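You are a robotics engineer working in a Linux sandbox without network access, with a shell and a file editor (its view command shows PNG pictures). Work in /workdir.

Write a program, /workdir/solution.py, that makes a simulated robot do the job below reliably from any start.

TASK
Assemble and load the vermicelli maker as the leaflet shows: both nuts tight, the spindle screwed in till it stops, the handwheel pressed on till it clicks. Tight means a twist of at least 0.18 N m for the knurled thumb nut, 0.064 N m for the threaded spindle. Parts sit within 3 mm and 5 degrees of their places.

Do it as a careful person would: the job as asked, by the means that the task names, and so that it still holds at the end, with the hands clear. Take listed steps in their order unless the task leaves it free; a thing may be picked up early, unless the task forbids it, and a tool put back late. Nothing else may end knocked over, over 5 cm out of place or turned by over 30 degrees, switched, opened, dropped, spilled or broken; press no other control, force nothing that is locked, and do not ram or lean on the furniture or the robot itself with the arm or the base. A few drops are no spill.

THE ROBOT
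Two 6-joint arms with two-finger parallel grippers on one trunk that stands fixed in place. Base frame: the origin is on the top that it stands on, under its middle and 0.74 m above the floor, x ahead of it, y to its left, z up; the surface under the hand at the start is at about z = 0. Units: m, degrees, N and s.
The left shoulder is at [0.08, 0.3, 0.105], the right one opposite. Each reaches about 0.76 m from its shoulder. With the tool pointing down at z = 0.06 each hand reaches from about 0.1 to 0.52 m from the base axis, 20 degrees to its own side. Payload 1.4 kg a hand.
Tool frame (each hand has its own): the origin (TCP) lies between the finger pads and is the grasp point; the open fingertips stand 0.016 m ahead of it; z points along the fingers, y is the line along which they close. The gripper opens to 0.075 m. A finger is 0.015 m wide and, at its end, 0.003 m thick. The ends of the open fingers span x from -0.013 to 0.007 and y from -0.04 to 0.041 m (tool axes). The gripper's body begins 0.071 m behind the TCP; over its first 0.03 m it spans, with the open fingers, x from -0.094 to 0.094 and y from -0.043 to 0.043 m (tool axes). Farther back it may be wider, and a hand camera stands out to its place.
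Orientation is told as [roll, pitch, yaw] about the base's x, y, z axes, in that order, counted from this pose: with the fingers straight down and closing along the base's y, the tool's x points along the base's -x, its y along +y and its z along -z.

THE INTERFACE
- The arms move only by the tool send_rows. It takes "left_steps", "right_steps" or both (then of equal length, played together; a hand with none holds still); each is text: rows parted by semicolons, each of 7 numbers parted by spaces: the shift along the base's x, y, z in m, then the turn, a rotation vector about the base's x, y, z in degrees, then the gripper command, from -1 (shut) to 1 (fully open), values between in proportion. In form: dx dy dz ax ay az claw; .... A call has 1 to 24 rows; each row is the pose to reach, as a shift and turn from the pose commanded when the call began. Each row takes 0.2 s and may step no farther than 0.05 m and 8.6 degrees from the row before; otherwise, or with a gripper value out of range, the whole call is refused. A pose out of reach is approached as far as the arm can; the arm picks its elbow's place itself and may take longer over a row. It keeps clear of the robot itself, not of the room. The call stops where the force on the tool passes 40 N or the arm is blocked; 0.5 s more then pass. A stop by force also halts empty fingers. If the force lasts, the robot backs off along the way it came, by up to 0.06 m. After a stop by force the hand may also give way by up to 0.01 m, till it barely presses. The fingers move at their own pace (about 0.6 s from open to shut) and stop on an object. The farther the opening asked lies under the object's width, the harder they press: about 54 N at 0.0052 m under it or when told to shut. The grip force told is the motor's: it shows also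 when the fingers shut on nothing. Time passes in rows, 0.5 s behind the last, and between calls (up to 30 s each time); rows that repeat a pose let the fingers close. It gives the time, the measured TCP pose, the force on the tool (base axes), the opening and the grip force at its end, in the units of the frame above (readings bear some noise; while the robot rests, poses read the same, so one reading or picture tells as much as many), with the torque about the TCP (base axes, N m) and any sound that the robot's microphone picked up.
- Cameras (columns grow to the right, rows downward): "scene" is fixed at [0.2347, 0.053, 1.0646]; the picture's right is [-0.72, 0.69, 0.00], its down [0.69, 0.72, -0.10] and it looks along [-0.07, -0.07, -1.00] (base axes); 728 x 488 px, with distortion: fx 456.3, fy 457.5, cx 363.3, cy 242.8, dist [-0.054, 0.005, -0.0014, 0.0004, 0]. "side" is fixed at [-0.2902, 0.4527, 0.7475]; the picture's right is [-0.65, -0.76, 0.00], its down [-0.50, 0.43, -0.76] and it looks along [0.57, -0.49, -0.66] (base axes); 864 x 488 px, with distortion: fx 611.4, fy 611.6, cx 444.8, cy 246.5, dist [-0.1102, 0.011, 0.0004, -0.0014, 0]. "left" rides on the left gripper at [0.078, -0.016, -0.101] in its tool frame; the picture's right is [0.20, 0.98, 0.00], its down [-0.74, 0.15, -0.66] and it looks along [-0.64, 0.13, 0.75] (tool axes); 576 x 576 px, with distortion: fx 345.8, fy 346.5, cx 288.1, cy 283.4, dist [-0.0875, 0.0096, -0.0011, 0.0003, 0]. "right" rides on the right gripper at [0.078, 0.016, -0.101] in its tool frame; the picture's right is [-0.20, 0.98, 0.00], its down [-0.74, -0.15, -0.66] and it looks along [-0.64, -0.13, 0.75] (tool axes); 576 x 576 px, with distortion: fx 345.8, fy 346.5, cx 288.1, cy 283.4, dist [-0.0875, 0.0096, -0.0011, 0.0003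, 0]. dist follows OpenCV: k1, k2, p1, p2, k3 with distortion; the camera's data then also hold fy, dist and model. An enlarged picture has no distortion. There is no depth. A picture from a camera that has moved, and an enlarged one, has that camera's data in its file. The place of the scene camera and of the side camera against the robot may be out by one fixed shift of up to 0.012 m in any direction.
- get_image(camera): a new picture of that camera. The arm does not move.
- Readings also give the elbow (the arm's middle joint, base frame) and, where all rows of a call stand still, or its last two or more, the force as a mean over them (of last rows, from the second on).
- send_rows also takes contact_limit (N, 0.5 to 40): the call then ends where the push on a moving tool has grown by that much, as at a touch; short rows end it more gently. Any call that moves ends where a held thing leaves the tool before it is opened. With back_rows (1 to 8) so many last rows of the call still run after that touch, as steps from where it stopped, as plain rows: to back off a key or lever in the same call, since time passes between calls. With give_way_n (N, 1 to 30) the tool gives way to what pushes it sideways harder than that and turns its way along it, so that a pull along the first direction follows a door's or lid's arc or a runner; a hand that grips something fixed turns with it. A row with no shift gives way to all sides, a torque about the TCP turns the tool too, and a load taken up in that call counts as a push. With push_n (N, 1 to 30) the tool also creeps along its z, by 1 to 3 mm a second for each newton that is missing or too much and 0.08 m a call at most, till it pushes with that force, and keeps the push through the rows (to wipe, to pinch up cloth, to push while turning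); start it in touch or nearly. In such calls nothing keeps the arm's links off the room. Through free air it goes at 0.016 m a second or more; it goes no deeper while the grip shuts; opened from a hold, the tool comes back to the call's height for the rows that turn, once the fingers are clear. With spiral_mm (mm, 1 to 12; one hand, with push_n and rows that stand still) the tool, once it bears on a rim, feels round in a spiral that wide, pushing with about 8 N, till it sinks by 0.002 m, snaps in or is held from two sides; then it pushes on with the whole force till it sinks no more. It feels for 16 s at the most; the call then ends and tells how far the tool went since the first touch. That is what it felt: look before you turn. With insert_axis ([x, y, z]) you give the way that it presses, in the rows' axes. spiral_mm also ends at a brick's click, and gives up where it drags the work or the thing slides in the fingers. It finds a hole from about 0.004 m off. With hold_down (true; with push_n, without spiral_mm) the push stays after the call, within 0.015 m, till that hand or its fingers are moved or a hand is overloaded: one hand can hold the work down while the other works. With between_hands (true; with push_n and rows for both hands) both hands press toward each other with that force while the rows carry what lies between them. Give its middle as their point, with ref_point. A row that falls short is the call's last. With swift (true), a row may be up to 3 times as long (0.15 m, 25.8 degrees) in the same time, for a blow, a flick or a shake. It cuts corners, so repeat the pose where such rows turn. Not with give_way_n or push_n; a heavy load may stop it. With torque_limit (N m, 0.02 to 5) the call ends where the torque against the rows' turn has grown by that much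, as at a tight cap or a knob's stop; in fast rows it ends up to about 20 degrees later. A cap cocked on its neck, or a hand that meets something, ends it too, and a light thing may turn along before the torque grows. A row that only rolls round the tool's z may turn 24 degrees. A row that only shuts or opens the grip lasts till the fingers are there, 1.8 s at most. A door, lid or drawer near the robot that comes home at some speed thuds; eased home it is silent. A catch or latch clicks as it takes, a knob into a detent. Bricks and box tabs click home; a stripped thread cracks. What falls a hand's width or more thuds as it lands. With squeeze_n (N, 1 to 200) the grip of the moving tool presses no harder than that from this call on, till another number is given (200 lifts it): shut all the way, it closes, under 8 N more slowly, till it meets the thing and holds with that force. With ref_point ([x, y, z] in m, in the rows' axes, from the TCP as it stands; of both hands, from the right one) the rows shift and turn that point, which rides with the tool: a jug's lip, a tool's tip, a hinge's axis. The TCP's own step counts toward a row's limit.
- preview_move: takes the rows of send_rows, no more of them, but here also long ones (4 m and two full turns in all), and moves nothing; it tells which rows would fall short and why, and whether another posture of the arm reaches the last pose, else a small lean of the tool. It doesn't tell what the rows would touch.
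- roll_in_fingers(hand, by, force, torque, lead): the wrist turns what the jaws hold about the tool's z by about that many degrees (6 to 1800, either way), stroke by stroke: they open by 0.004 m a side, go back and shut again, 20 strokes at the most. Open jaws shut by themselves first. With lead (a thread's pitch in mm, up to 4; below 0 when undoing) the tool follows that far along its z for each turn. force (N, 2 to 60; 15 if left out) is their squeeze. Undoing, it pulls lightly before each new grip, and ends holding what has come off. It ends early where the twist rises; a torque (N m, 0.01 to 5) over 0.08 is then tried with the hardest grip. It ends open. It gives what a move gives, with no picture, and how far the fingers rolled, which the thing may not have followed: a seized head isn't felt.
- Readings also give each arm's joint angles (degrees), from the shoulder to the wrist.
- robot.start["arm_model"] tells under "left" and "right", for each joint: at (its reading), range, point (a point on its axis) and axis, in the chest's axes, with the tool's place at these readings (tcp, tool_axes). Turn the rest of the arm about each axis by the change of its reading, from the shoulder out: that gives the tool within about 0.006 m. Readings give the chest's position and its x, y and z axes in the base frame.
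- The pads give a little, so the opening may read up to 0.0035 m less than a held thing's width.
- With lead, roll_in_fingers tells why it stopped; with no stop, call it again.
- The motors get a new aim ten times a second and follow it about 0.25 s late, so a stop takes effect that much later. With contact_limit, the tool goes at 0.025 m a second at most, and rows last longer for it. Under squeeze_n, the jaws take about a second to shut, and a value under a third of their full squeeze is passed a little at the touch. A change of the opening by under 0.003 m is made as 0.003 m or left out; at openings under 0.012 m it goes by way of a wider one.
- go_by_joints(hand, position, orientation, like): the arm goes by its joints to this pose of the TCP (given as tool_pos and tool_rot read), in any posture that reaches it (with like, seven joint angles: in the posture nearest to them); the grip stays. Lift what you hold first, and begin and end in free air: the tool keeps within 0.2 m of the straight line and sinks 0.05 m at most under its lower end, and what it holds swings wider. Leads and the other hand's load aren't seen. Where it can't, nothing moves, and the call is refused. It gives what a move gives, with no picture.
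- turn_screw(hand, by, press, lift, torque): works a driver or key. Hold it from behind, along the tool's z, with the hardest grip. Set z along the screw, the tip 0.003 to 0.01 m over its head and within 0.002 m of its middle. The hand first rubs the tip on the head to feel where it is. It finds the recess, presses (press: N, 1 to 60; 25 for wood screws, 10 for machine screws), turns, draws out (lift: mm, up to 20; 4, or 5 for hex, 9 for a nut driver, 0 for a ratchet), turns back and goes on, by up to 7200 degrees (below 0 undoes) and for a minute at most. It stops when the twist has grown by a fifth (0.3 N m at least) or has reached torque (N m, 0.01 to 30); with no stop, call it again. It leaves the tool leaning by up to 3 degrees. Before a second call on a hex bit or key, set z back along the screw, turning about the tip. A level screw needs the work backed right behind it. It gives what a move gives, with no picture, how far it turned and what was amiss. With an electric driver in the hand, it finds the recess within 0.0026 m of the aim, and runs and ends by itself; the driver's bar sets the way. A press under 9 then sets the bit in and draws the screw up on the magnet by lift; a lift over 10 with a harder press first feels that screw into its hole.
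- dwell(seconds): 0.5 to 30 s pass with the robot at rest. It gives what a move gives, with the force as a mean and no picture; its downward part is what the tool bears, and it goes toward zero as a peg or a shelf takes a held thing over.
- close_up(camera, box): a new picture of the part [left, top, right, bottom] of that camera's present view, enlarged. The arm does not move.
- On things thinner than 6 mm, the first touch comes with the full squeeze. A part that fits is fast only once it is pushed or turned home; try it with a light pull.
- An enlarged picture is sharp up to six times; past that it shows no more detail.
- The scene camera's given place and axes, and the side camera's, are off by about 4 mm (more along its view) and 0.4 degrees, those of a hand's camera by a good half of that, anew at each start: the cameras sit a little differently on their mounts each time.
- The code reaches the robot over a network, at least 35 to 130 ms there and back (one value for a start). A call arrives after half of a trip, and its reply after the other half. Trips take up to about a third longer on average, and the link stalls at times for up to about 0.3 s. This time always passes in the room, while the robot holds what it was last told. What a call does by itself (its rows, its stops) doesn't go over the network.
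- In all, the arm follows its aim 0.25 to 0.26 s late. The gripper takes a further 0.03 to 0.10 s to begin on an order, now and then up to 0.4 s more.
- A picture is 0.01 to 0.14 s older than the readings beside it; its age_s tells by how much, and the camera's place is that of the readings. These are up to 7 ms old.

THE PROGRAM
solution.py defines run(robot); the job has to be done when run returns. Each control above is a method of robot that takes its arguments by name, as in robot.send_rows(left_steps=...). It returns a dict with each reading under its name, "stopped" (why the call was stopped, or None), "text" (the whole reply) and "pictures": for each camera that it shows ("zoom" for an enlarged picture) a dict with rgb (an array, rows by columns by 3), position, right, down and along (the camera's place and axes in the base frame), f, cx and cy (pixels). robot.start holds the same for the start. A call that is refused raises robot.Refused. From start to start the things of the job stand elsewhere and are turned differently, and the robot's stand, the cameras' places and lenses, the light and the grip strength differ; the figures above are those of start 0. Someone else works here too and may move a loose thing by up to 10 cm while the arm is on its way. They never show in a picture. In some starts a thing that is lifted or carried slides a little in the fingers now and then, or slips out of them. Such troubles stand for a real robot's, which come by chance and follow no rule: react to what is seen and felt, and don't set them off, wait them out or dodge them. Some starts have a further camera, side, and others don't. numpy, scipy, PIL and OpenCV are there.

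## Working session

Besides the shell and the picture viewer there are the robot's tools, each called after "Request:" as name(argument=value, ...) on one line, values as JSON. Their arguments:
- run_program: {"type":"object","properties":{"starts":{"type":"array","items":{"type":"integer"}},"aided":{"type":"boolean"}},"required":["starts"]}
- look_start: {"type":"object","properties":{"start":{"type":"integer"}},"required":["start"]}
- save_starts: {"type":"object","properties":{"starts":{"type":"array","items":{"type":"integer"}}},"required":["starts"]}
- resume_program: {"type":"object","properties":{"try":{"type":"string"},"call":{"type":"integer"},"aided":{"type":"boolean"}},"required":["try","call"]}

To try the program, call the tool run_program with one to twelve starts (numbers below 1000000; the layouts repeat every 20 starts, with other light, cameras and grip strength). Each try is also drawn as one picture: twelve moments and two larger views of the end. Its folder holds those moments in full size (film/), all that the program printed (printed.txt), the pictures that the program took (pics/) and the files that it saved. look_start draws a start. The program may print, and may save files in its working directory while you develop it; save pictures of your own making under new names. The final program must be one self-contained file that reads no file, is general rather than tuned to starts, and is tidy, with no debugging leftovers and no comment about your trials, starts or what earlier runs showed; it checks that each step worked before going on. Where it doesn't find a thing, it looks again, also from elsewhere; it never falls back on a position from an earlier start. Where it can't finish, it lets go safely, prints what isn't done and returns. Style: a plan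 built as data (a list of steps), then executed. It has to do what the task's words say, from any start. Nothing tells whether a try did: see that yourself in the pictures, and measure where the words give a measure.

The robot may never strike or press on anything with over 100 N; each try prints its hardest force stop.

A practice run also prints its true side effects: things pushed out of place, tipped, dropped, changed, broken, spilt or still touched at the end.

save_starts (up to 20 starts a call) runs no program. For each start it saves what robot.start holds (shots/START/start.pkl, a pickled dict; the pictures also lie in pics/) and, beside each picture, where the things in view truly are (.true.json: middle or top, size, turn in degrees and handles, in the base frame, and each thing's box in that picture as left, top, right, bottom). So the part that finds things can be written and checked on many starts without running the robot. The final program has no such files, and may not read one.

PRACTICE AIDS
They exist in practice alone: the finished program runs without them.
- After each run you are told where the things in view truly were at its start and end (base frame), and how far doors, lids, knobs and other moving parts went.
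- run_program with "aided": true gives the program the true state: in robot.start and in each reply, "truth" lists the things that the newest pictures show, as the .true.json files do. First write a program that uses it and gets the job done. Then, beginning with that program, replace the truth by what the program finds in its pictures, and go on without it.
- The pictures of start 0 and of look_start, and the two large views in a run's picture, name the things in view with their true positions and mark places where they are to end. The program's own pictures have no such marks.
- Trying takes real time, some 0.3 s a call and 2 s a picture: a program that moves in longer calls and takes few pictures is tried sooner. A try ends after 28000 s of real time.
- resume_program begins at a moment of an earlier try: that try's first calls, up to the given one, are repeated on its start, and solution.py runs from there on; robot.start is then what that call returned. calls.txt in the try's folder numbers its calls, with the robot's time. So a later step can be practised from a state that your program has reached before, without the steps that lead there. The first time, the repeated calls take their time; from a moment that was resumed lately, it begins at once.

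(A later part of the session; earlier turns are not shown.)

```bash
cd /workdir/work; cat p4_view.py p5_chain.py p6_arm.py
```

```text
# ---------------------------------------------------------------- pictures and model fitting

def camera_pose(picture):
    axes = np.array([picture["right"], picture["down"], picture["along"]], float).T
    return pose(picture["position"], Rotation.from_matrix(axes).as_matrix())


class View:
    """A picture without distortion, and where its camera stood."""

    def __init__(self, picture, place=None):
        self.T = camera_pose(picture) if place is None else place
        self.f, self.centre = float(picture["f"]), np.array([picture["cx"], picture["cy"]], float)
        self.rgb = np.ascontiguousarray(picture["rgb"], np.uint8)
        if picture.get("dist") is not None:
            lens = np.array([[self.f, 0, self.centre[0]], [0, picture.get("fy", self.f), self.centre[1]], [0, 0, 1]])
            ideal = lens.copy()
            ideal[1, 1] = self.f
            self.rgb = cv2.undistort(self.rgb, lens, np.array(picture["dist"], float), None, ideal)
        self.size = np.array(self.rgb.shape[1::-1])
        self.blurs = {}

    @property
    def eye(self):
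        return self.T[:3, 3]

    def project(self, points):
        local = apply(inv(self.T), np.atleast_2d(points))
        return self.centre + self.f * local[:, :2] / np.maximum(local[:, 2:], 1e-3), local[:, 2]

    def on_level(self, pixel, z):
        ray = self.T[:3, :3] @ np.append((np.asarray(pixel) - self.centre) / self.f, 1.0)
        return self.eye + ray * (z - self.eye[2]) / ray[2]

    def inside(self, pixels, margin=3):
        return np.all((pixels >= margin) & (pixels <= self.size - 1 - margin), axis=-1)

    def blurred(self, sigma):
        if sigma not in self.blurs:
            self.blurs[sigma] = cv2.GaussianBlur(self.rgb.astype(np.float32), (0, 0), sigma)
        return self.blurs[sigma]

    def sample(self, pixels, sigma=1.0):
        pixels = np.ascontiguousarray(pixels, np.float32)
        grid = pixels if pixels.ndim == 3 else pixels[None]
        values = cv2.remap(self.blurred(sigma), grid, None, cv2.INTER_LINEAR, borderMode=cv2.BORDER_REPLICATE)
        return values if pixels.ndim == 3 else values[0]


class Outline:
    """The visible edge points of a placed shape in one view: pixels, normals and how they move with the shape."""

    def __init__(self, shape, T, view, blockers=(), spacing=7.0):
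        eye = apply(inv(T), view.eye)
        points, ways = shape.edges(eye, max(spacing * np.linalg.norm(eye) / view.f, 0.0008))
        seen = ~shape.hides(points, eye, -0.0003)
        self.index = np.flatnonzero(seen)
        points, ways = apply(T, points[seen]), ways[seen] @ T[:3, :3].T
        pixels, depth = view.project(points)
        seen = view.inside(pixels) & (depth > 0.02)
        for other, place in blockers:
            back = inv(place)
            seen[seen] = ~other.hides(apply(back, points[seen]), apply(back, view.eye), 0.0003)
        self.index, self.points, self.pixels, depth = self.index[seen], points[seen], pixels[seen], depth[seen]
        along = view.project(self.points + 1e-4 * ways[seen])[0] - self.pixels
        along /= np.linalg.norm(along, axis=1, keepdims=True) + 1e-12
        self.normals = np.c_[-along[:, 1], along[:, 0]]
        slope = -np.sum(self.normals * (self.pixels - view.centre), axis=1)
        pull = (np.c_[view.f * self.normals, slope] / depth[:, None]) @ view.T[:3, :3].T
        self.jacobian = np.c_[pull, np.cross(self.points - T[:3, 3], pull)]
        self.view = view

    def profiles(self, reach, stride):
        """Edge strength across each point, at offsets from -reach to reach strides."""
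        steps = np.arange(-reach - 1, reach + 2) * stride
        across = self.pixels[:, None] + steps[None, :, None] * self.normals[:, None]
        along = 2.0 * stride * np.c_[self.normals[:, 1], -self.normals[:, 0]][:, None]
        colour = sum(self.view.sample(across + k * along, 0.9 * stride) for k in (-1, 0, 1)) / 3
        return np.linalg.norm(colour[:, 2:] - colour[:, :-2], axis=2)

    def match(self, reach, stride):
        """For each point the offset (pixels) to the likeliest edge, and how clear that edge is (0 to 1)."""
        strength = self.profiles(reach + 1, stride)
        before, here, after = strength[:, :-2], strength[:, 1:-1], strength[:, 2:]
        clear = np.where((here >= before) & (here > after), here ** 2 / (here ** 2 + 100.0), 0.0)
        steps = np.arange(-reach, reach + 1)
        best = np.argmax(clear * np.exp(-0.5 * (steps / (0.8 * reach)) ** 2), axis=1)
        row = np.arange(len(best))
        a, b, c = before[row, best], here[row, best], after[row, best]
        fine = np.clip(0.5 * (a - c) / np.minimum(a - 2 * b + c, -1e-6), -0.5, 0.5)
        return (steps[best] + fine) * stride, clear[row, best]

    def best_shift(self, radius):
        """The shift in pixels, within a radius, that lays the outline on the picture's edges."""
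        scale = max(radius / 20.0, 1.5)
        small = cv2.resize(self.view.rgb, None, fx=1 / scale, fy=1 / scale, interpolation=cv2.INTER_AREA)
        reach = int(np.ceil(radius / scale))
        maps = np.pad(edge_maps(small), ((0, 0), (reach + 1, reach + 1), (reach + 1, reach + 1)))
        total = np.zeros((2 * reach + 1, 2 * reach + 1), np.float32)
        cells = np.rint((self.pixels + 0.5) / scale - 0.5).astype(int) + 1
        for (u, v), k in zip(cells, direction_bins(self.normals)):
            total += maps[k, v:v + 2 * reach + 1, u:u + 2 * reach + 1]
        steps = np.arange(-reach, reach + 1)
        total *= 1 - 0.1 * (steps[:, None] ** 2 + steps ** 2) / reach ** 2
        v, u = np.unravel_index(np.argmax(total), total.shape)
        return np.array([steps[u], steps[v]]) * scale


def direction_bins(normals):
    return np.rint(np.arctan2(normals[:, 1], normals[:, 0]) / np.pi * 8).astype(int) % 8


def edge_maps(rgb):
    """For eight directions, how clearly (0 to 1) each pixel lies on an edge across that direction."""
    image = cv2.GaussianBlur(rgb.astype(np.float32), (0, 0), 0.7)
    gx, gy = cv2.Sobel(image, -1, 1, 0) / 4, cv2.Sobel(image, -1, 0, 1) / 4
    xx, xy, yy = (gx * gx).sum(axis=2), (gx * gy).sum(axis=2), (gy * gy).sum(axis=2)
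    maps = []
    for t in np.arange(8) * np.pi / 8:
        power = np.cos(t) ** 2 * xx + 2 * np.cos(t) * np.sin(t) * xy + np.sin(t) ** 2 * yy
        maps.append(power / (xx + yy + 200.0) * (power / (xx + yy + 1e-3)) ** 3)
    return np.array(maps, np.float32)


def stiffness(shift, turn, axes=None):
    """A prior on a pose from its spreads (m, degrees; one number or three along the given axes)."""
    axes = np.eye(3) if axes is None else axes[:3, :3]
    out = np.zeros((6, 6))
    out[:3, :3] = axes @ np.diag(np.ones(3) / np.square(shift)) @ axes.T
    out[3:, 3:] = axes @ np.diag(np.ones(3) / np.square(np.radians(turn))) @ axes.T
    return out


class Fit:
    """A fitted pose, with the share of the outline that lies on edges and the information that the fit holds."""

    def __init__(self, T, score, count, information):
        self.T, self.score, self.count, self.information = T, score, count, information
        self.evidence = count * (score - 0.35)


def fit(shape, guess, views, prior, blockers=(), search=0.0, coarse=3):
    """Lay a shape on the edges in the views, starting from a guess that may be off by search (m) across the view."""
    T = guess.copy()
    if search:
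        first = Outline(shape, T, views[0], blockers)
        if len(first.pixels) >= 10:
            depth = np.median(views[0].project(first.points)[1])
            shift = first.best_shift(search * views[0].f / depth) * depth / views[0].f
            T = shifted(T, views[0].T[:3, :2] @ shift)
    information, score, count = np.zeros((6, 6)), 0.0, 0
    for stride in [s for s in (4.0, 3.0, 2.0) if s <= coarse for _ in range(3)] + [1.0] * 4:
        outlines = [o for o in (Outline(shape, T, view, blockers) for view in views) if len(o.pixels)]
        count = sum(len(o.pixels) for o in outlines)
        if count < 10:
            return Fit(guess, 0.0, count, np.zeros((6, 6)))
        offset, clear = np.hstack([o.match(4, stride) for o in outlines])
        J = np.vstack([o.jacobian for o in outlines])
        away = np.r_[T[:3, 3] - guess[:3, 3], np.radians(rotvec(T[:3, :3] @ guess[:3, :3].T))]
        step = np.zeros(6)
        for width in (3.0, 2.0, 1.2, 1.0):
            weight = clear / (1 + ((offset - J @ step) / (width * stride)) ** 2) ** 2 / (2.0 * stride) ** 2
            information = J.T @ (weight[:, None] * J)
            step = np.linalg.solve(information + prior, J.T @ (weight * offset) - prior @ away)
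        T = turned(shifted(T, step[:3]), np.degrees(step[3:]))
        score = float(np.mean(clear * np.exp(-0.5 * ((offset - J @ step) / 1.3) ** 2)))
    return Fit(T, score, count, information)


def fit_in_depth(shape, guess, views, prior, blockers, eye, depths):
    """The best of several fits that begin nearer to and farther from an eye."""
    ray = unit(guess[:3, 3] - eye)
    rough = max((fit(shape, shifted(guess, depth * ray), views, prior, blockers) for depth in depths), key=lambda f: f.score)
    return fit(shape, rough.T, views, prior, blockers, coarse=2)


# ---------------------------------------------------------------- arm kinematics

class Chain:
    """The six joints of one arm (degrees), from the model that the robot tells at the start."""

    JOINTS = [0, 1, 3, 4, 5, 6]
    STIFFNESS = np.array([80.0, 80.0, 80.0, 10.0, 10.0, 10.0])

    def __init__(self, start, side):
        model = start["arm_model"][side]
        chest = pose(start["chest position"], np.array(start["chest axes"], float).T)
        self.rest = np.array(model["at"], float)[self.JOINTS]
        self.low, self.high = np.array(model["range"], float)[self.JOINTS].T
        self.points = apply(chest, np.array(model["point"])[self.JOINTS])
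        self.axes = np.array([chest[:3, :3] @ unit(model["axis"][j]) for j in self.JOINTS])
        self.tool = chest @ pose(model["tcp"], Rotation.from_matrix(np.array(model["tool_axes"]).T).as_matrix())
        self.base = self.points[0]

    def links(self, q):
        """The tool's pose, and each joint's point and axis."""
        R, t, points, axes = np.eye(3), np.zeros(3), [], []
        for point, axis, turn in zip(self.points, self.axes, q - self.rest):
            points.append(R @ point + t)
            axes.append(R @ axis)
            R = R @ rot(axis * turn)
            t = points[-1] - R @ point
        return pose(t, R) @ self.tool, np.array(points), np.array(axes)

    def forward(self, q):
        return self.links(q)[0]

    def jacobian(self, q):
        """The tool's pose, and its shift (m) and turn (degrees) per degree of each joint."""
        T, points, axes = self.links(q)
        return T, np.r_[np.radians(np.cross(axes, T[:3, 3] - points)).T, axes.T]

    def bearing(self, q, point, force, torque=(0, 0, 0)):
        """The aim that makes the soft joints, held at q, exert a force at a point and a torque."""
        _, points, axes = self.links(q)
        return q + np.degrees(np.sum((np.cross(point - points, force) + torque) * axes, axis=1) / self.STIFFNESS)

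    def solve(self, T, seed=None):
        """Joint angles for a tool pose, and whether they reach it."""
        if seed is None:
            wrist = apply(T, [-0.044, 0, -0.17]) - self.base
            seed = np.array([np.degrees(np.arctan2(wrist[1], wrist[0])) * np.sign(self.axes[0][2]), 10, 90, 60, 90, 0])
        q = np.array(seed, float)
        scale = np.array([300.0] * 3 + [1.0] * 3)
        for _ in range(25):
            now, J = self.jacobian(q)
            miss = scale * difference(T, now)
            if np.abs(miss).max() < 0.003:
                return q, True
            J = scale[:, None] * J
            step = np.linalg.solve(J.T @ J + 1e-3 * np.eye(6), J.T @ miss)
            q += step * min(1.0, 30 / np.abs(step).max())
        return q, False

    def margin(self, q):
        """How far (degrees) the joints stay from their ends and the elbow from being stretched or folded."""
        return float(min((q - self.low).min(), (self.high - q).min(), q[2] - 25, 155 - q[2]))

    def loads(self, q):
        """Roughly the torque (N m) that the arm's weight puts on each joint."""
        T, points, axes = self.links(q)
        centres = np.array([points[1], (points[1] + points[2]) / 2, (points[2] + points[3]) / 2, points[3], points[4],
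                            apply(T, [-0.04, 0, -0.11])])
        weights = 9.8 * np.array([0.0, 1.3, 1.0, 0.45, 0.4, 0.8])
        levers = np.array([weights[j:] @ (centres[j:] - points[j]) for j in range(6)])
        return np.sum(np.cross(levers, -UP) * axes, axis=1)


class Errors:
    """How the true tool differs from the read one: joint offsets, flex, play, the tool's seat and the arm's foot."""

    SPREAD = np.r_[[2.5] * 6, 0.01, 0.15, 0.3, 0.6, 0.6, 0.01, 0.01, 0.01, 0.01, 0.3, 0.3, 0.01,
                   [1.5] * 3, [0.4] * 3, 8.0, 8.0, 2.0, 0.5, 0.5, 0.5]

    def __init__(self, chain, values=None):
        self.chain = chain
        self.values = np.zeros(30) if values is None else values
        self.offset, self.flex, self.play, seat, foot = self.values.reshape(5, 6)
        self.seat = pose(seat[:3] / 1000, rot(seat[3:]))
        self.foot = turned(pose(foot[:3] / 1000), foot[3:], chain.base)

    def bend(self, loads):
        return self.offset + self.flex * loads + self.play * np.tanh(loads / 0.15)

    def true(self, q, loads=None):
        bend = self.bend(self.chain.loads(q) if loads is None else loads)
        return self.foot @ self.chain.forward(q + bend) @ self.seat

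    def joints(self, T, seed=None):
        """The joint readings at which the tool truly has this pose, and their distance from the joints' ends."""
        bent, found = self.chain.solve(inv(self.foot) @ T @ inv(self.seat), seed)
        if not found:
            return bent, -90.0
        q = bent - self.bend(self.chain.loads(bent - self.offset))
        return q, self.chain.margin(q)

    def fitted(self, sightings):
        """The errors that best explain pairs of joint readings and true tool poses."""
        loads = [self.chain.loads(q) for q, _ in sightings]
        scale = np.array([1400.0] * 3 + [5.0] * 3)

        def misses(values):
            errors = Errors(self.chain, values)
            return np.concatenate([scale * difference(T, errors.true(q, load)) for (q, T), load in zip(sightings, loads)]
                                  + [values / self.SPREAD])

        return Errors(self.chain, least_squares(misses, self.values, loss="soft_l1", max_nfev=20).x)


# ---------------------------------------------------------------- cameras and arms

class Trouble(Exception):
    """Something did not work out; the step may be tried again."""


class Eye:
    """One camera: T is where it is believed to be, stand where it last saw the stand."""

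    def __init__(self, robot, name):
        picture = robot.start["pictures"][name]
        self.robot, self.name, self.first = robot, name, View(picture)
        self.T, self.stand = self.first.T, None
        self.radial = np.zeros(2) if picture.get("dist") is None else np.array(picture["dist"][:2])

    def whole(self):
        return View(self.robot.get_image(camera=self.name)["pictures"][self.name], self.T)

    def pixels(self, points):
        """Where points are in the camera's plain picture."""
        local = apply(inv(self.T), points)
        flat = np.clip(local[:, :2] / np.maximum(local[:, 2:], 0.02), -1.3, 1.3)
        r2 = np.sum(flat ** 2, axis=1, keepdims=True)
        return self.first.centre + self.first.f * flat * (1 + self.radial[0] * r2 + self.radial[1] * r2 ** 2)

    def enlarged(self, low, high):
        size = self.first.size
        low, high = np.clip(low, 0, size), np.clip(high, 0, size)
        span = size * max(((high - low) / size).max(), 1 / 6)
        low = np.clip((low + high - span) / 2, 0, size - span)
        box = [int(v) for v in (*low, *(low + span))]
        return View(self.robot.close_up(camera=self.name, box=box)["pictures"]["zoom"], self.T)

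    def zoom(self, points):
        """An enlarged picture that covers the points, as far as the camera sees them."""
        pixels = self.pixels(points)
        return self.enlarged(pixels.min(axis=0), pixels.max(axis=0))

    def tiles(self, points):
        """Enlarged pictures of those ninths of the view that hold any of the points."""
        ninth = self.first.size / 3
        cells = {tuple(cell) for cell in (self.pixels(points) // ninth).astype(int) if 0 <= cell.min() and cell.max() < 3}
        return [self.enlarged((np.array(cell) - 0.1) * ninth, (np.array(cell) + 1.1) * ninth) for cell in sorted(cells)]


def around(centre, reach):
    """Points on a ball."""
    ways = box_corners((-1, -1, -1), (1, 1, 1)) / np.sqrt(3)
    return centre + reach * np.vstack([ways, np.eye(3), -np.eye(3)])


class Arm:
    """One arm. Its methods take and give true poses; the path is laid out in joint readings."""

    STICTION = np.array([0.4, 0.5, -0.5, 0.7, 0.6, 0.5])
    ROOMY = 0.028

    def __init__(self, cell, side):
        self.cell, self.side, self.mirror = cell, side, 1 if side == "right" else -1
        self.chain = Chain(cell.robot.start, side)
        self.errors = Errors(self.chain)
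        self.eye = Eye(cell.robot, side)
        self.load, self.held, self.opening = None, None, FULL_OPENING
        self.mount = np.eye(4)
        self.update(cell.robot.start)
        self.aim = self.q
        self.calibrate_mount()
        self.update(cell.robot.start)

    def update(self, reading):
        angles = Rotation.from_euler("xyz", reading[self.side + "_tool_rot"], degrees=True)
        self.read = pose(reading[self.side + "_tool_pos"], angles.as_matrix() @ TOOL_DOWN)
        self.q = self.chain.solve(self.read, np.array(reading[self.side + "_joint angles"])[Chain.JOINTS])[0]
        self.T = self.errors.true(self.q)
        self.eye.T = self.T @ self.mount
        self.gap = float(reading[self.side + "_finger_gap"])
        self.reading = reading

    def calibrate_mount(self):
        """Find where the camera truly sits from its view of the open fingertips."""
        view = self.eye.first
        self.mount = view.T = inv(self.read) @ view.T
        found = fit(fingertip_edges(), np.eye(4), [view], stiffness(0.003, 0.2), search=0.006)
        if found.score > 0.5 and self.gap > FULL_OPENING - 0.001:
            self.mount = inv(found.T) @ self.mount

    # ------------------------------------------------ the space that it takes up

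    def body(self, q=None, with_camera=True):
        """Hand and links as placed shapes."""
        q = self.q if q is None else q
        joints = self.chain.links(q)[1]
        links = [(Shape().tube(-30, 1000 * np.linalg.norm(b - a) + 30, 38), upright(a, b - a))
                 for a, b in zip(joints[1:4], joints[2:5])]
        return [(hand_shape(round(self.gap * 1000), self.mirror, with_camera), self.errors.true(q))] + links

    def distances(self, q, obstacles, gap=None, spacing=10, loaded=True):
        """How far the points of hand, forearm and load are from the obstacles; fingertips may come nearer."""
        T, joints = self.errors.true(q), self.chain.links(q)[1]
        hand = hand_skin(round((self.gap if gap is None else gap) * 1000), self.mirror, spacing)
        links = np.vstack([np.linspace(joints[2], joints[3], 10), np.linspace(joints[3], joints[4], 4)])
        links = (links[:, None] + around(0, 0.04)).reshape(-1, 3)
        points, allowance = [apply(T, hand), links], [0.006 * np.clip(1 + hand[:, 2] / 0.025, 0, 1), np.zeros(len(links))]
        if loaded and self.load:
            points.append(apply(T @ self.held, self.load.shape.edges(UP, 0.008)[0]))
            allowance.append(np.full(len(points[-1]), 0.003))
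        spread = apply(T, hand_skin(75, self.mirror, spacing))
        own = np.minimum(from_segment(spread, joints[1], joints[2]) - 0.044,
                         from_segment(spread, joints[0] - 0.06 * UP, joints[0] + 0.02 * UP) - 0.058)
        return np.concatenate([obstacles.distance(np.vstack(points)) + np.concatenate(allowance), np.minimum(own, FAR)])

    def clearance(self, q, obstacles, **how):
        return float(self.distances(q, obstacles, **how).min())

    def reach(self, T, seed=None):
        """Joint readings for a true pose, or None."""
        q, margin = self.errors.joints(T, seed)
        return q if margin > 3.0 else None

    # ------------------------------------------------ paths

    def paced(self, corners, pace):
        """Rows along a joint path; pace is the share of the greatest step, for all or for each leg."""
        rows = []
        for a, b, share in zip(corners, corners[1:], np.broadcast_to(pace, len(corners) - 1)):
            poses = [self.chain.forward(q) for q in np.linspace(a, b, 7)]
            steps = np.array([difference(n, m) for m, n in zip(poses, poses[1:])])
            need = 6 * max(np.linalg.norm(steps[:, :3], axis=1).max() / 0.04, np.linalg.norm(steps[:, 3:], axis=1).max() / 7.5)
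            rows += list(np.linspace(a, b, int(need / share) + 2)[1:])
        return rows

    def line(self, goal, count=None, start=None):
        """Joint readings along the straight way to a true pose."""
        path = [self.aim if start is None else start]
        origin = self.errors.true(path[0])
        step = difference(goal, origin)
        count = count or int(max(np.linalg.norm(step[:3]) / 0.01, np.linalg.norm(step[3:]) / 4)) + 1
        for k in range(1, count + 1):
            q, margin = self.errors.joints(between(origin, goal, k / count), path[-1])
            if margin < 1.5:
                raise Trouble(f"the {self.side} hand can't reach that far")
            path.append(q)
        return path[1:]

    def way_out(self, q, obstacles):
        """Short steps from a tight spot into free room."""
        path = [q]
        ways = [unit([np.cos(t), np.sin(t), 0.3]) for t in np.arange(8) * np.pi / 4] + [UP]
        while len(path) < 20 and self.clearance(path[-1], obstacles) < self.ROOMY:
            T = self.errors.true(path[-1])
            outward = np.cross(unit(np.append((T[:3, 3] - self.chain.base)[:2], 0)), UP)
            options = [self.errors.joints(turned(shifted(T, 0.012 * way), lean * outward), path[-1])
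                       for way in ways for lean in (0, 3)]
            options = [n for n, margin in options if margin > min(3.0, self.chain.margin(path[-1]))]
            if not options:
                break
            path.append(min(options, key=lambda n: np.exp(-self.distances(n, obstacles) / 0.006).sum()))
        return path

    def route(self, goal, obstacles):
        """Rows that lead to the goal's joint readings, clear of the obstacles."""
        out, back = self.way_out(self.aim, obstacles), self.way_out(goal, obstacles)[::-1]
        need = min(0.02, self.clearance(out[-1], obstacles) - 0.002, self.clearance(back[0], obstacles) - 0.002)
        lift, random = np.array([0, -10, 0, 3, 0, 0]), np.random.default_rng(0)
        middle = (out[-1] + back[0]) / 2
        detours = [[]] + [via for k in (1, 2, 3) for via in ([middle + k * lift], [out[-1] + k * lift, back[0] + k * lift])]
        detours += [[end + 2 * lift + random.normal(0, 12, 6) for end in (out[-1], back[0])] for _ in range(150)]
        for via in detours:
            corners = [out[-1], *via, back[0]]
            if all(self.chain.margin(q) > 3 for q in via) and all(
                    self.clearance(q, obstacles) > need for q in self.paced(corners, 0.5)):
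                pace = [0.45] * (len(out) - 1) + [0.55 if self.load else 0.8] * (len(via) + 1) + [0.45] * (len(back) - 1)
                return self.paced(out + via + back, pace)
        raise Trouble(f"no free way for the {self.side} arm")

    # ------------------------------------------------ moving

    def run(self, path, openings=None, **options):
        """Play rows of joint readings. Gives whether they ran to their end."""
        openings = [self.opening] * len(path) if openings is None else openings
        for first in range(0, len(path), 24):
            origin, part = self.chain.forward(self.aim), slice(first, first + 24)
            rows = [[*difference(self.chain.forward(q), origin), 2 * opening / FULL_OPENING - 1]
                    for q, opening in zip(path[part], openings[part])]
            text = ";".join(" ".join(f"{value:.5f}" for value in row) for row in rows)
            reply = self.cell.note(self.cell.robot.send_rows(**{self.side + "_steps": text}, **options))
            self.aim, self.opening = path[part][-1], openings[part][-1]
            if reply["stopped"] or "out of reach" in reply["text"]:
                self.aim = self.q
                return False
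        return True

    def follow(self, path, **options):
        if not self.run(path, **options):
            raise Trouble(f"the {self.side} arm was stopped: {self.reading['stopped']}")

    def travel(self, goal):
        if np.abs(goal - self.aim).max() > 0.5:
            self.follow(self.route(goal, self.cell.obstacles(self)))

    def glide(self, goal):
        self.follow(self.line(goal))

    def trembling(self, path, first, last):
        """The path with a small to and fro in every joint, which keeps the joints from sticking."""
        sizes = np.linspace(first, last, len(path))
        return [q + self.STICTION * size * (-1) ** k for k, (q, size) in enumerate(zip(path, sizes))] + [path[-1]]

    def ease(self, path, size=1.4):
        """Follow a short path slowly and come to rest at its end."""
        self.follow(self.trembling(path, size, size)[:-1] + self.trembling([path[-1]] * 7, size, 0.6)[len(path) % 2:])

    def pressing(self, path, force):
        """The path with aims that make the held part's foot, or the fingertips, press down with a force."""
        foot = self.held[:3, 3] if self.load else PAD
        return [self.chain.bearing(q, apply(self.chain.forward(q), foot), -f * UP)
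                for q, f in zip(path, np.broadcast_to(force, len(path)))]

    def settle(self, goal, within=0.001):
        """Come to rest on a true pose in free air."""
        for _ in range(3):
            way = self.line(goal)
            self.follow(way + self.trembling([way[-1]] * 16, 1.9, 0.6))
            self.aim = self.aim + 0.7 * (self.q - self.aim)
            if np.linalg.norm(self.T[:3, 3] - goal[:3, 3]) < within:
                break

    def grip(self, opening, **options):
        self.follow([self.aim] * 2, openings=[opening] * 2, **options)
```

```bash
cd /workdir/work; cat p7_cell.py p8_find.py
```

```text
# ---------------------------------------------------------------- the workplace

class Thing:
    def __init__(self, name, shape, T):
        self.name, self.shape, self.T = name, shape, T
        self.kind, self.score = name.split()[-1], 0.0

    @property
    def middle(self):
        return apply(self.T, (self.shape.low + self.shape.high) / 2)

    @property
    def radius(self):
        return float(np.max(self.shape.high - self.shape.low) / 2 * 1.2)


class Cell:
    """The robot and what is known of the things round it. Mounted parts are placed in the stand's frame."""

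    def __init__(self, robot):
        self.robot = robot
        self.arms = [Arm(self, "left"), Arm(self, "right")]
        self.scene = Eye(robot, "scene")
        self.stand, self.mounted, self.loose, self.fixed = None, {}, {}, {}
        self.fixed["table"] = Thing("table", Shape().block((-900, -900, -100), (1200, 900, 0), edges=False), np.eye(4))
        self.fixed["mast"] = Thing("mast", Shape().tube(0, 600, 50), np.eye(4))
        for arm in self.arms:
            plate = Shape().block((-38, -102, 0), (38, 102, 10), edges=False)
            self.fixed[arm.side + " plate"] = Thing("plate", plate, pose([*arm.chain.base[:2], 0]))

    def note(self, reading):
        for arm in self.arms:
            arm.update(reading)
        return reading

    def other(self, arm):
        return self.arms[arm is self.arms[0]]

    def assembly(self, without=None):
        parts = [(part.shape, part.T) for part in self.mounted.values() if part is not without]
        return Group([(SHAPES["stand"], np.eye(4))] + parts)

    def lying(self, kind):
        return [part for part in self.loose.values() if part.kind == kind]

    def things(self, without=(), with_cloth=True):
        placed = [(t.shape, t.T) for t in (*self.fixed.values(), *self.loose.values())
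                  if t not in without and (with_cloth or t.kind not in ("cloth", "table", "wall"))]
        return placed + ([] if self.stand is None else [(self.assembly(), self.stand)])

    def obstacles(self, arm, without=(), with_arm=True):
        other = self.other(arm)
        load = [(other.load.shape, other.T @ other.held)] if other.load else []
        return Group(self.things(without) + (other.body() + load if with_arm else []))

    def hands(self, eye, without=None):
        """What of the robot and its loads can hide things from a camera."""
        loads = [(arm.load.shape, arm.T @ arm.held) for arm in self.arms if arm.load and arm.load is not without]
        return loads + [piece for arm in self.arms for piece in arm.body(with_camera=arm.eye is not eye)]

    def supports(self):
        """What parts may lie on."""
        level = [(t.shape, t.T) for t in self.fixed.values() if t.kind in ("table", "board", "rack", "plate")]
        return Group(level + [(SHAPES["stand"], self.stand)])

    def tuck(self, arm):
        arm.travel(np.array([0.0, -60, 110, 80, 90, 0]))

    def park(self, arm):
        arm.travel(arm.reach(pose([0.2, arm.chain.base[1], 0.25], leaning(0, 32))))

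    # ------------------------------------------------ looking

    def viewpoints(self, arm, target, distances, elevations, swings=range(-75, 76, 15)):
        """Reachable joint readings from which the arm's camera has the target in clear view."""
        home = heading(arm.chain.base - target)
        for distance, elevation, side, aside in itertools.product(distances, elevations, swings, (12, 24)):
            camera = target + distance * (rot([0, 0, home + side]) @ rot([0, -elevation, 0]))[:, 0]
            R = leaning(home + side + 180, 90 - elevation - aside)
            q = arm.reach(pose(camera - R @ arm.mount[:3, 3], R))
            if q is not None:
                yield q, camera

    def see_stand(self, eye, views, search=0.0, loose=(0.004, 0.5, 2.0)):
        """Fit the assembly in a camera's pictures, from where it was seen last."""
        shift, lean, turn = loose
        prior = stiffness(shift, (lean, lean, turn))
        blockers = self.hands(eye) + [(t.shape, t.T) for t in self.loose.values()]
        guess = self.stand if eye.stand is None else eye.stand
        found = fit(self.assembly(), guess, views, prior, blockers, search)
        if search:
            found = fit(self.assembly(), found.T, views, prior, blockers, coarse=2)
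        return found

    def stand_corners(self):
        height = max([0.165] + [corners_of(p.shape, p.T)[:, 2].max() for p in self.mounted.values()])
        return apply(self.stand, np.vstack([box_corners((-0.07, -0.095, 0), (0.07, 0.095, 0.01)),
                                            box_corners((-0.02, -0.08, 0.1), (0.02, 0.08, height + 0.01))]))

    def calibrate(self, arm):
        """Learn the arm's errors from its camera's views of the stand."""
        sightings, target = [], apply(self.stand, [0, 0, 0.07])
        for distance, elevation, side in ((0.33, 40, 0), (0.28, 50, -45), (0.24, 55, 0), (0.28, 50, 45), (0.3, 25, 45),
                                          (0.24, 35, 10), (0.3, 25, -40)):
            obstacles = self.obstacles(arm)
            options = self.viewpoints(arm, target, [distance], [elevation, elevation - 8], [side, 0.7 * side, 0.4 * side])
            q = next((q for q, _ in options if arm.clearance(q, obstacles) > 0.03), None)
            if q is None:
                continue
            arm.travel(q)
            arm.eye.stand = None
            rough = len(sightings) < 2
            view = arm.eye.whole() if rough else arm.eye.zoom(self.stand_corners())
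            found = self.see_stand(arm.eye, [view], 0.045 if rough else 0.012, (0.02, 4.0, 4.0))
            if found.score > 0.5:
                sightings.append((arm.q, self.stand @ inv(found.T) @ arm.T))
                arm.errors = arm.errors.fitted(sightings)
                arm.update(arm.reading)
        arm.eye.stand = None
        if len(sightings) < 3:
            raise Trouble(f"the {arm.side} camera did not see the stand")


# ---------------------------------------------------------------- finding things

AREA = np.array([[0.0, -0.72], [0.76, 0.72]])
TABLE_COLOUR = np.array([0.483, 0.64, 0.562], np.float32)
COLOURS = {
    "green": ((125, 0.13, 0.22), (175, 0.42, 2.0)),
    "blue": ((195, 0.25, 0.15), (235, 1.0, 2.0)),
    "red": ((-10, 0.42, 0.2), (18, 1.0, 2.0)),
    "pink": ((-40, 0.25, 0.25), (-8, 0.8, 2.0)),
    "tan": ((20, 0.12, 0.15), (62, 1.0, 2.0)),
    "white": ((-60, 0.0, 0.55), (300, 0.14, 2.0)),
    "dark": ((-60, 0.0, 0.0), (300, 1.0, 0.42)),
}


@dataclass
class Look:
    """How a thing shows from above: a colour that fills a share of a patch (m) round its middle.

    tipped are its tilts where it lies over a board's edge, fallen those in which it may lie otherwise than upright.
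    """
    colour: str
    patch: float
    share: float
    tipped: tuple = ()
    fallen: tuple = ()
    yaws: range = None


LOOKS = {
    "stand": Look("blue", 0.1, 0.4, yaws=range(0, 180, 4)),
    "board": Look("tan", 0.2, 0.55, yaws=range(0, 180, 3)),
    "leaflet": Look("not green", 0.1, 0.8, yaws=range(-30, 31, 2)),
    "crossbar": Look("blue", 0.06, 0.12, (), (90, 180, 270), yaws=range(0, 180, 4)),
    "handwheel": Look("dark", 0.07, 0.15, (10,), (150,)),
    "piston": Look("red", 0.04, 0.25, (15,), (135, 180)),
    "dough": Look("white", 0.03, 0.4, (14,), (90,)),
    "spindle": Look("not green", 0.03, 0.2, (), (84,)),
    "barrel": Look("not green", 0.04, 0.1, (14,), (90,)),
    "die": Look("tan", 0.04, 0.4, (13,), (90, 180)),
    "nut": Look("tan", 0.02, 0.3, (14, 32, 50), (90, 180)),
}


def attitudes(kind, tilts):
    """The turns of a thing that is tilted by these angles, in all directions."""
    turns = []
    for by in tilts:
        count = int(np.pi * SHAPES[kind].high[2] * np.sin(np.radians(by)) / 0.008 + 8) if by % 180 else 1
        turns += [rot([0, 0, yaw]) @ rot([0, by, 0]) for yaw in LOOKS[kind].yaws or np.arange(count) * 360 / count]
    return turns


def resting(shape, R, view, pixel, floor):
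    """The pose of a turned shape that rests on a floor and has its middle at a pixel."""
    middle = (shape.low + shape.high) / 2
    height = -((np.vstack(shape.corners) - middle) @ R[2]).min()
    return pose(view.on_level(pixel, floor + height) - R @ middle, R)


class TopView(View):
    """One camera's pictures of the table, joined and redrawn as if it looked straight down."""

    PIXEL = 0.00125

    def __init__(self, views):
        eye, size = views[0].eye, tuple(int(n) for n in (AREA[1] - AREA[0])[::-1] / self.PIXEL)
        cx, cy = (AREA[1] - eye[:2])[::-1] / self.PIXEL
        super().__init__(dict(rgb=np.zeros((size[1], size[0], 3)), f=eye[2] / self.PIXEL, cx=cx, cy=cy),
                         pose(eye, np.array([[0, -1, 0], [-1, 0, 0], [0, 0, -1]])))
        self.covered = np.zeros(size[::-1], bool)
        grid = np.dstack([*np.meshgrid(np.arange(size[0]), np.arange(size[1])), np.ones(size[::-1])])
        rays = (grid - [cx, cy, 0]).reshape(-1, 3) * [1, 1, self.f] @ self.T[:3, :3].T
        for view in views:
            pixels, depth = view.project(eye + rays)
            seen = (view.inside(pixels, 1) & (depth > 0)).reshape(size[::-1])
            self.rgb[seen] = view.sample(pixels.reshape(*seen.shape, 2), 0.5)[seen]
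            self.covered |= seen
        smooth = self.blurred(1.2)
        hue, saturation, _ = np.moveaxis(cv2.cvtColor(smooth / 255, cv2.COLOR_RGB2HSV), 2, 0)
        greenish = (np.abs(hue - 140) < 45) & (saturation > 0.15)
        table = np.median(smooth[greenish], axis=0) if greenish.any() else 255 * TABLE_COLOUR
        self.hsv = cv2.cvtColor(smooth * (TABLE_COLOUR / table), cv2.COLOR_RGB2HSV)
        self.hsv[..., 0] = wrap(self.hsv[..., 0] - 120) + 120

    def edges(self, image, ignored):
        """The image's edge maps, spread a little, without the ignored pixels."""
        inner = cv2.erode(self.covered.astype(np.uint8), disc(3)) & ~ignored
        return np.array([cv2.GaussianBlur(cv2.dilate(m, None), (0, 0), 0.8) for m in edge_maps(image) * inner])

    def coloured(self, name):
        inside = cv2.inRange(self.hsv, *map(np.float32, COLOURS[name.split()[-1]])) > 0
        return (inside != name.startswith("not")) & self.covered

    def share(self, mask, patch):
        return cv2.blur(mask.astype(np.float32), (int(patch / self.PIXEL) | 1,) * 2)

    def silhouette(self, placed, margin=0.0):
        """The pixels that placed shapes cover."""
        mask = np.zeros(self.covered.shape, np.uint8)
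        for shape, T in placed:
            for piece in shape.corners:
                pixels, depth = self.project(apply(T, piece))
                if depth.min() > 0.02:
                    cv2.fillConvexPoly(mask, cv2.convexHull(np.rint(pixels).astype(np.int32)), 1)
        return cv2.distanceTransform(1 - mask, cv2.DIST_L2, 3) * self.PIXEL <= margin

    def candidates(self, kind, edges, taken, count):
        """The poses, outside the taken pixels, at which a thing's outline lies best on the edges."""
        shape, look = SHAPES[kind], LOOKS[kind]
        turns = attitudes(kind, (0, *look.tipped, *look.fallen))
        allowed = (self.share(self.coloured(look.colour), look.patch) >= look.share) & self.covered & ~taken
        cell, floor = int(0.1 * self.f), 0.005 if kind in GRIPS else 0.0
        edges = np.pad(edges, ((0, 0), (cell, cell), (cell, cell)))
        best, which = np.zeros(allowed.shape, np.float32), np.zeros(allowed.shape, int)
        for top, left in itertools.product(*(range(0, n, cell) for n in allowed.shape)):
            rows, columns = np.nonzero(allowed[top:top + cell, left:left + cell])
            if not len(rows):
                continue
            low, size = np.array([left + columns.min(), top + rows.min()]), np.array([np.ptp(columns), np.ptp(rows)]) + 1
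            box = slice(low[1], low[1] + size[1]), slice(low[0], low[0] + size[0])
            for k, R in enumerate(turns):
                outline = Outline(shape, resting(shape, R, self, low + size // 2, floor), self, spacing=4.0)
                total = np.zeros(size[::-1], np.float32)
                for (u, v), way in zip(np.rint(outline.pixels).astype(int) - size // 2 + cell, direction_bins(outline.normals)):
                    total += edges[way, v:v + size[1], u:u + size[0]]
                total /= len(outline.pixels) + 8
                which[box][total > best[box]] = k
                best[box] = np.maximum(best[box], total)
        best[~allowed], found = 0, []
        while len(found) < count and best.max() > 0.3:
            v, u = np.unravel_index(np.argmax(best), best.shape)
            found.append(resting(shape, turns[which[v, u]], self, (u, v), floor))
            if DBG.get('verbose'): print('     cand', kind, round(float(best[v, u]), 2), mm(Thing(kind, shape, found[-1]).middle), round(tilt(found[-1]))) #dbg
            cv2.circle(best, (int(u), int(v)), int(0.6 * np.max(shape.high - shape.low) / self.PIXEL), 0, -1)
        return found

    def table_end(self):
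        """The y of the table's left end, if the view shows it."""
        table = cv2.morphologyEx(self.coloured("green").astype(np.uint8), cv2.MORPH_OPEN, np.ones((9, 9))) > 0
        beyond = self.covered & ~self.coloured("pink")
        ends = [u for v, u in enumerate(np.argmax(table, axis=1)) if u > 12 and beyond[v, u - 12]]
        if len(ends) > 80 and np.percentile(ends, 10) > np.percentile(ends, 40) - 12:
            return self.on_level((np.percentile(ends, 25), 0), 0.0)[1]
        return None

    def over_table(self):
        table = np.zeros(self.covered.shape, np.uint8)
        green = cv2.morphologyEx(self.coloured("green").astype(np.uint8), cv2.MORPH_OPEN, disc(7))
        if green.any():
            cv2.fillConvexPoly(table, cv2.convexHull(cv2.findNonZero(green)), 1)
        return table > 0

    def cloth(self, taken):
        """The pixels of cloths on the table: pink or yellow patches, outside the taken pixels, that are bigger than a part."""
        cloth, table = np.zeros_like(taken), self.over_table()
        for colour in ("pink", "tan"):
            mask = cv2.morphologyEx(self.coloured(colour).astype(np.uint8), cv2.MORPH_CLOSE, disc(2)) & table & ~taken
            _, labels, sizes, _ = cv2.connectedComponentsWithStats(cv2.morphologyEx(mask, cv2.MORPH_OPEN, disc(8)))
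            cloth |= (sizes[labels, cv2.CC_STAT_AREA] * self.PIXEL ** 2 > 0.004) & (labels > 0)
        return cv2.morphologyEx(cloth.astype(np.uint8), cv2.MORPH_CLOSE, disc(14)) > 0

    def mounds(self, mask):
        """A shape that heaps up over the masked pixels."""
        depth, shape = cv2.distanceTransform(mask.astype(np.uint8), cv2.DIST_L2, 5), Shape()
        while depth.max() * self.PIXEL > 0.016:
            v, u = np.unravel_index(np.argmax(depth), depth.shape)
            radius, at = 1000 * self.PIXEL * depth[v, u], 1000 * self.on_level((u, v), 0.01)[:2]
            shape.tube(0, 0.5 * radius, radius, at=at).tube(0, 1.1 * radius, 0.6 * radius, at=at)
            cv2.circle(depth, (int(u), int(v)), int(1.1 * depth[v, u]), 0, -1)
        return shape


def disc(radius):
    return cv2.getStructuringElement(cv2.MORPH_ELLIPSE, (2 * radius + 1,) * 2)


def identify(kind, guess, view, blockers, supports):
    """The attitude and pose, near a guess, in which a part fits a picture best."""
    shape, look = SHAPES[kind], LOOKS[kind]
    middle = apply(guess, (shape.low + shape.high) / 2)
    ways = np.array([rot([0, 0, yaw])[:, 0] for yaw in range(0, 360, 15)])
    raised = supports.distance([*middle[:2], 0.005] + (shape.high[0] + 0.003) * ways) < 0
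    pixel, floor = view.project(middle)[0][0], 0.008 * raised.mean()

    def best(turns):
        guesses = [resting(shape, R, view, pixel, floor) for R in turns]
        found = [fit(shape, T, [view], stiffness((0.01, 0.01, 0.004), 6), blockers, 0.008, coarse=2) for T in guesses]
        return max(found, key=lambda f: f.score - 0.04 * (4 < tilt(f.T) < 70))

    def like_guess(by):
        turns = attitudes(kind, [by])
        return sorted(turns, key=lambda R: angle(R[:, 2], guess[:3, 2]))[:None if abs(tilt(guess) - by) > 20 and len(turns) < 17 else 4]

    if look.yaws:
        flat = rot([0, 0, heading(guess[:3, 1]) - 90])
        families = [[flat @ rot([dip, 0, 0]) @ rot([0, by, 0]) for dip in (-7, 0, 7)] for by in (0, *look.fallen)]
    else:
        downhill = unit(-(raised - raised.mean()) @ ways)
        families = [[np.eye(3)] + [rot(by * np.cross(UP, downhill)) for by in look.tipped if downhill.any()]]
        families += [like_guess(by) for by in look.fallen]
    found = [best(turns) for turns in families]
    if DBG.get('verbose'): print('     id', [(round(tilt(f.T)), round(f.score, 2), round(f.evidence)) for f in found]) #dbg
    return max(found, key=lambda f: f.count * f.score ** 3 * (1.0 if f is found[0] else 0.8))


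def grounded(shape, T, eye, supports):
    """A pose moved along the line of sight until the shape rests on its supports."""
    ray, points = unit(T[:3, 3] - eye), skin([1000 * piece for piece in shape.corners], 3)
    T = shifted(T, -0.015 * ray)
    for _ in range(6):
        T = shifted(T, ray * np.clip(supports.distance(apply(T, points)).min(), -0.01, 0.02))
    return T


class Survey:
    """Finds the stand, the furnishings and the loose parts, with the scene camera first and then from the hands."""

    def __init__(self, cell):
        self.cell = cell
        self.mapped = False

    def missing(self):
        """The kinds of parts that are neither mounted, held nor known to lie somewhere."""
        cell = self.cell
        known = [*cell.loose.values(), *cell.mounted.values(), *(arm.load for arm in cell.arms if arm.load)]
        return list((Counter(step.kind for step in PLAN) - Counter(thing.kind for thing in known)).elements())

    def scene_view(self):
        cell = self.cell
        for arm in cell.arms:
            cell.tuck(arm)
        grid = [(x, y, 0) for x in np.linspace(0.05, 0.62, 12) for y in np.linspace(-0.55, 0.55, 22)]
        return [cell.scene.whole()] + cell.scene.tiles(np.array(grid))

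    def hand_looks(self, arms=None):
        """Bring the hands' cameras over one stretch of the table after another."""
        cell = self.cell
        for x, y in ((0.36, 0.42), (0.38, 0.2), (0.42, 0.0), (0.22, 0.08), (0.22, 0.45)):
            for arm in arms or cell.arms:
                cell.tuck(cell.other(arm))
                obstacles = cell.obstacles(arm)
                options = cell.viewpoints(arm, np.array([x, -arm.mirror * y, 0]), (0.34, 0.3), (58, 50), (0, -20, 20))
                q = next((q for q, _ in options if arm.clearance(q, obstacles) > 0.03), None)
                if q is not None:
                    arm.grip(FULL_OPENING)
                    arm.travel(q)
                    yield arm.eye

    def begin(self):
        """Get to know the table and the arms' errors."""
        cell = self.cell
        views = self.scene_view()
        self.find_furnishings(TopView(views), cell.scene)
        if cell.stand is None:
            for eye in self.hand_looks():
                self.find_furnishings(TopView([eye.whole()]), eye)
                if cell.stand is not None:
                    break
            else:
                raise Trouble("the stand can't be found")
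        for view in views:
            view.T = cell.scene.T
        self.study(TopView(views), cell.scene)
        for arm in cell.arms:
            cell.calibrate(arm)
            cell.park(arm)
        for eye in self.hand_looks(cell.arms[:1]) if "wall" not in cell.fixed else ():
            self.study(TopView([eye.whole()]), eye)
            if "wall" in cell.fixed:
                break

    def find(self, kind):
        """Look for what is missing until a part of this kind is known."""
        cell = self.cell
        self.study(TopView(self.scene_view()), cell.scene)
        for eye in self.hand_looks() if not cell.lying(kind) else ():
            self.study(TopView([eye.whole()]), eye)
            if cell.lying(kind):
                break

    def review(self):
        """Forget the loose parts that the scene camera shows to have gone."""
        cell = self.cell
        for part in list(cell.loose.values()):
            hidden = cell.hands(cell.scene) + cell.things(without=[part], with_cloth=False)
            if Group(hidden).hides(around(part.middle, part.radius) + part.radius * UP, cell.scene.T[:3, 3], 0.01).mean() > 0.25:
                continue
            view = cell.scene.zoom(around(part.middle, part.radius + 0.015))
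            found = fit(part.shape, part.T, [view], stiffness(0.004, 3.0), hidden, 0.008)
            log('  review', part.name, round(found.score, 2), found.count, dd(found.T, part.T)) #dbg
            if found.count > 30 and found.score < 0.7 * part.score:
                del cell.loose[part.name]

    def find_furnishings(self, top, eye):
        """The stand, the boards and the leaflet. Their sizes also tell how high the scene camera is."""
        cell = self.cell
        robot, plain = top.silhouette(cell.hands(eye), 0.01), np.zeros_like(top.covered)
        table = View(dict(rgb=np.dstack([60 * top.coloured("green")] * 3), f=top.f, cx=top.centre[0], cy=top.centre[1]), top.T)
        placed = {}
        for kind, view, count in (("stand", top, 1), ("board", top, 2), ("leaflet", table, 1)):
            taken = robot | top.silhouette([(SHAPES[name.split()[-1]], f.T) for name, f in placed.items()])
            for k, guess in enumerate(top.candidates(kind, top.edges(view.rgb, plain), taken, count)):
                options = [(kind, guess)] + [("rack", turned(guess, [0, 0, yaw])) for yaw in (0, 180) if kind == "board"]
                fits = [(name, fit(SHAPES[name], T, [view], stiffness((0.01, 0.01, 0.008), (0.1, 0.1, 3)), cell.hands(eye)))
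                        for name, T in options]
                name, found = max(fits, key=lambda o: o[1].evidence)
                log('  found', name, round(found.score, 2), mm(found.T[:3, 3]), round(heading(found.T[:3, 0]), 1)) #dbg
                if found.score > (0.4 if kind == "leaflet" else 0.55):
                    placed[name if kind != "board" else f"{k} {name}"] = found
        heights = [f.T[2, 3] for name, f in placed.items() if name != "leaflet"]
        if heights and eye is cell.scene:
            eye.T = shifted(eye.T, -np.mean(heights) * UP)
        for name, found in placed.items():
            T = pose([*top.on_level(top.project(found.T[:3, 3])[0][0], np.mean(heights or [0]))[:2], 0],
                     rot([0, 0, heading(found.T[:3, 0])]))
            if name == "stand":
                cell.stand = turned(T, [0, 0, 180 * (T[0, 0] < 0)])
            else:
                cell.fixed.setdefault(name, Thing(name, SHAPES[name.split()[-1]], T))

    def study(self, top, eye):
        """Take from a top view the table's end, the cloths and the missing parts."""
        cell = self.cell
        end = top.table_end() if "wall" not in cell.fixed else None
        if end is not None:
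            wall = Shape().block((-900, 0, 0), (1200, 300, 900), edges=False)
            cell.fixed["wall"] = Thing("wall", wall, pose([0, end - 0.02, 0]))
        boards = top.silhouette([(t.shape, t.T) for t in cell.fixed.values() if t.kind in ("board", "rack")])
        rims = cv2.morphologyEx(boards.astype(np.uint8), cv2.MORPH_GRADIENT, disc(3)) > 0
        tall = [t for t in cell.fixed.values() if t.kind in ("mast", "leaflet", "plate")] + list(cell.loose.values())
        taken = top.silhouette(cell.hands(eye), 0.01) | top.silhouette([(t.shape, t.T) for t in tall], 0.002)
        stand = top.silhouette([(SHAPES["stand"], cell.stand)] + [(p.shape, cell.stand @ p.T) for p in cell.mounted.values()])
        cloth = top.cloth(taken | stand | boards | rims)
        fresh = top.mounds(cloth & ~np.asarray(self.mapped))
        if fresh.tubes:
            cell.fixed[f"{len(cell.fixed)} cloth"] = Thing("cloth", fresh, np.eye(4))
        self.mapped = self.mapped | (top.covered & ~taken)
        taken |= (cv2.erode(cloth.astype(np.uint8), disc(6)) > 0) | ~top.over_table()
        seat = top.silhouette([(Shape().tube(40, 165, 40), cell.stand)])
        self.find_parts(top, eye, top.edges(top.rgb, rims), taken | seat, stand)

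    def find_parts(self, top, eye, edges, taken, stand):
        cell, options = self.cell, []
        supports, blockers = cell.supports(), cell.hands(eye) + cell.things(with_cloth=False)
        for kind, count in Counter(self.missing()).items():
            guesses = top.candidates(kind, edges, taken | (stand & (kind == "crossbar")), count + 2)
            if kind == "spindle":
                guesses[:0] = [t.T @ pose(np.array([*HOLDER, 8]) / 1000) for t in cell.fixed.values() if t.kind == "rack"]
            for guess in guesses:
                part = Thing(kind, SHAPES[kind], guess)
                view = eye.zoom(around(part.middle, part.radius + 0.012))
                found = identify(kind, guess, view, blockers, supports)
                part.T, part.score = found.T, found.score
                if kind != "spindle" or tilt(found.T) > 20:
                    part.T = grounded(part.shape, found.T, view.eye, supports)
                log('  option', kind, round(found.score, 2), found.count, mm(part.middle), round(tilt(part.T))); keep('id' + kind, part.shape, found.T, [view], blockers) #dbg
                merit = found.score - 0.1 * (tilt(found.T) > 70 and kind != "dough") - 0.3 * (found.count < 25)
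                if abs(part.T[2, 3] - found.T[2, 3]) < 0.015:
                    options.append((merit, part))
                count -= merit > 0.84
                if not count:
                    break
        for merit, part in sorted(options, key=lambda o: -o[0]):
            free = all(t.shape.distance(apply(inv(t.T), [part.middle]))[0] > 0.005 and np.linalg.norm(t.middle - part.middle) > 0.024
                       for t in cell.loose.values())
            if merit > 0.48 and free and part.kind in self.missing():
                part.name = next(name for k in itertools.count() if (name := f"{k} {part.kind}") not in cell.loose)
                cell.loose[part.name] = part
```

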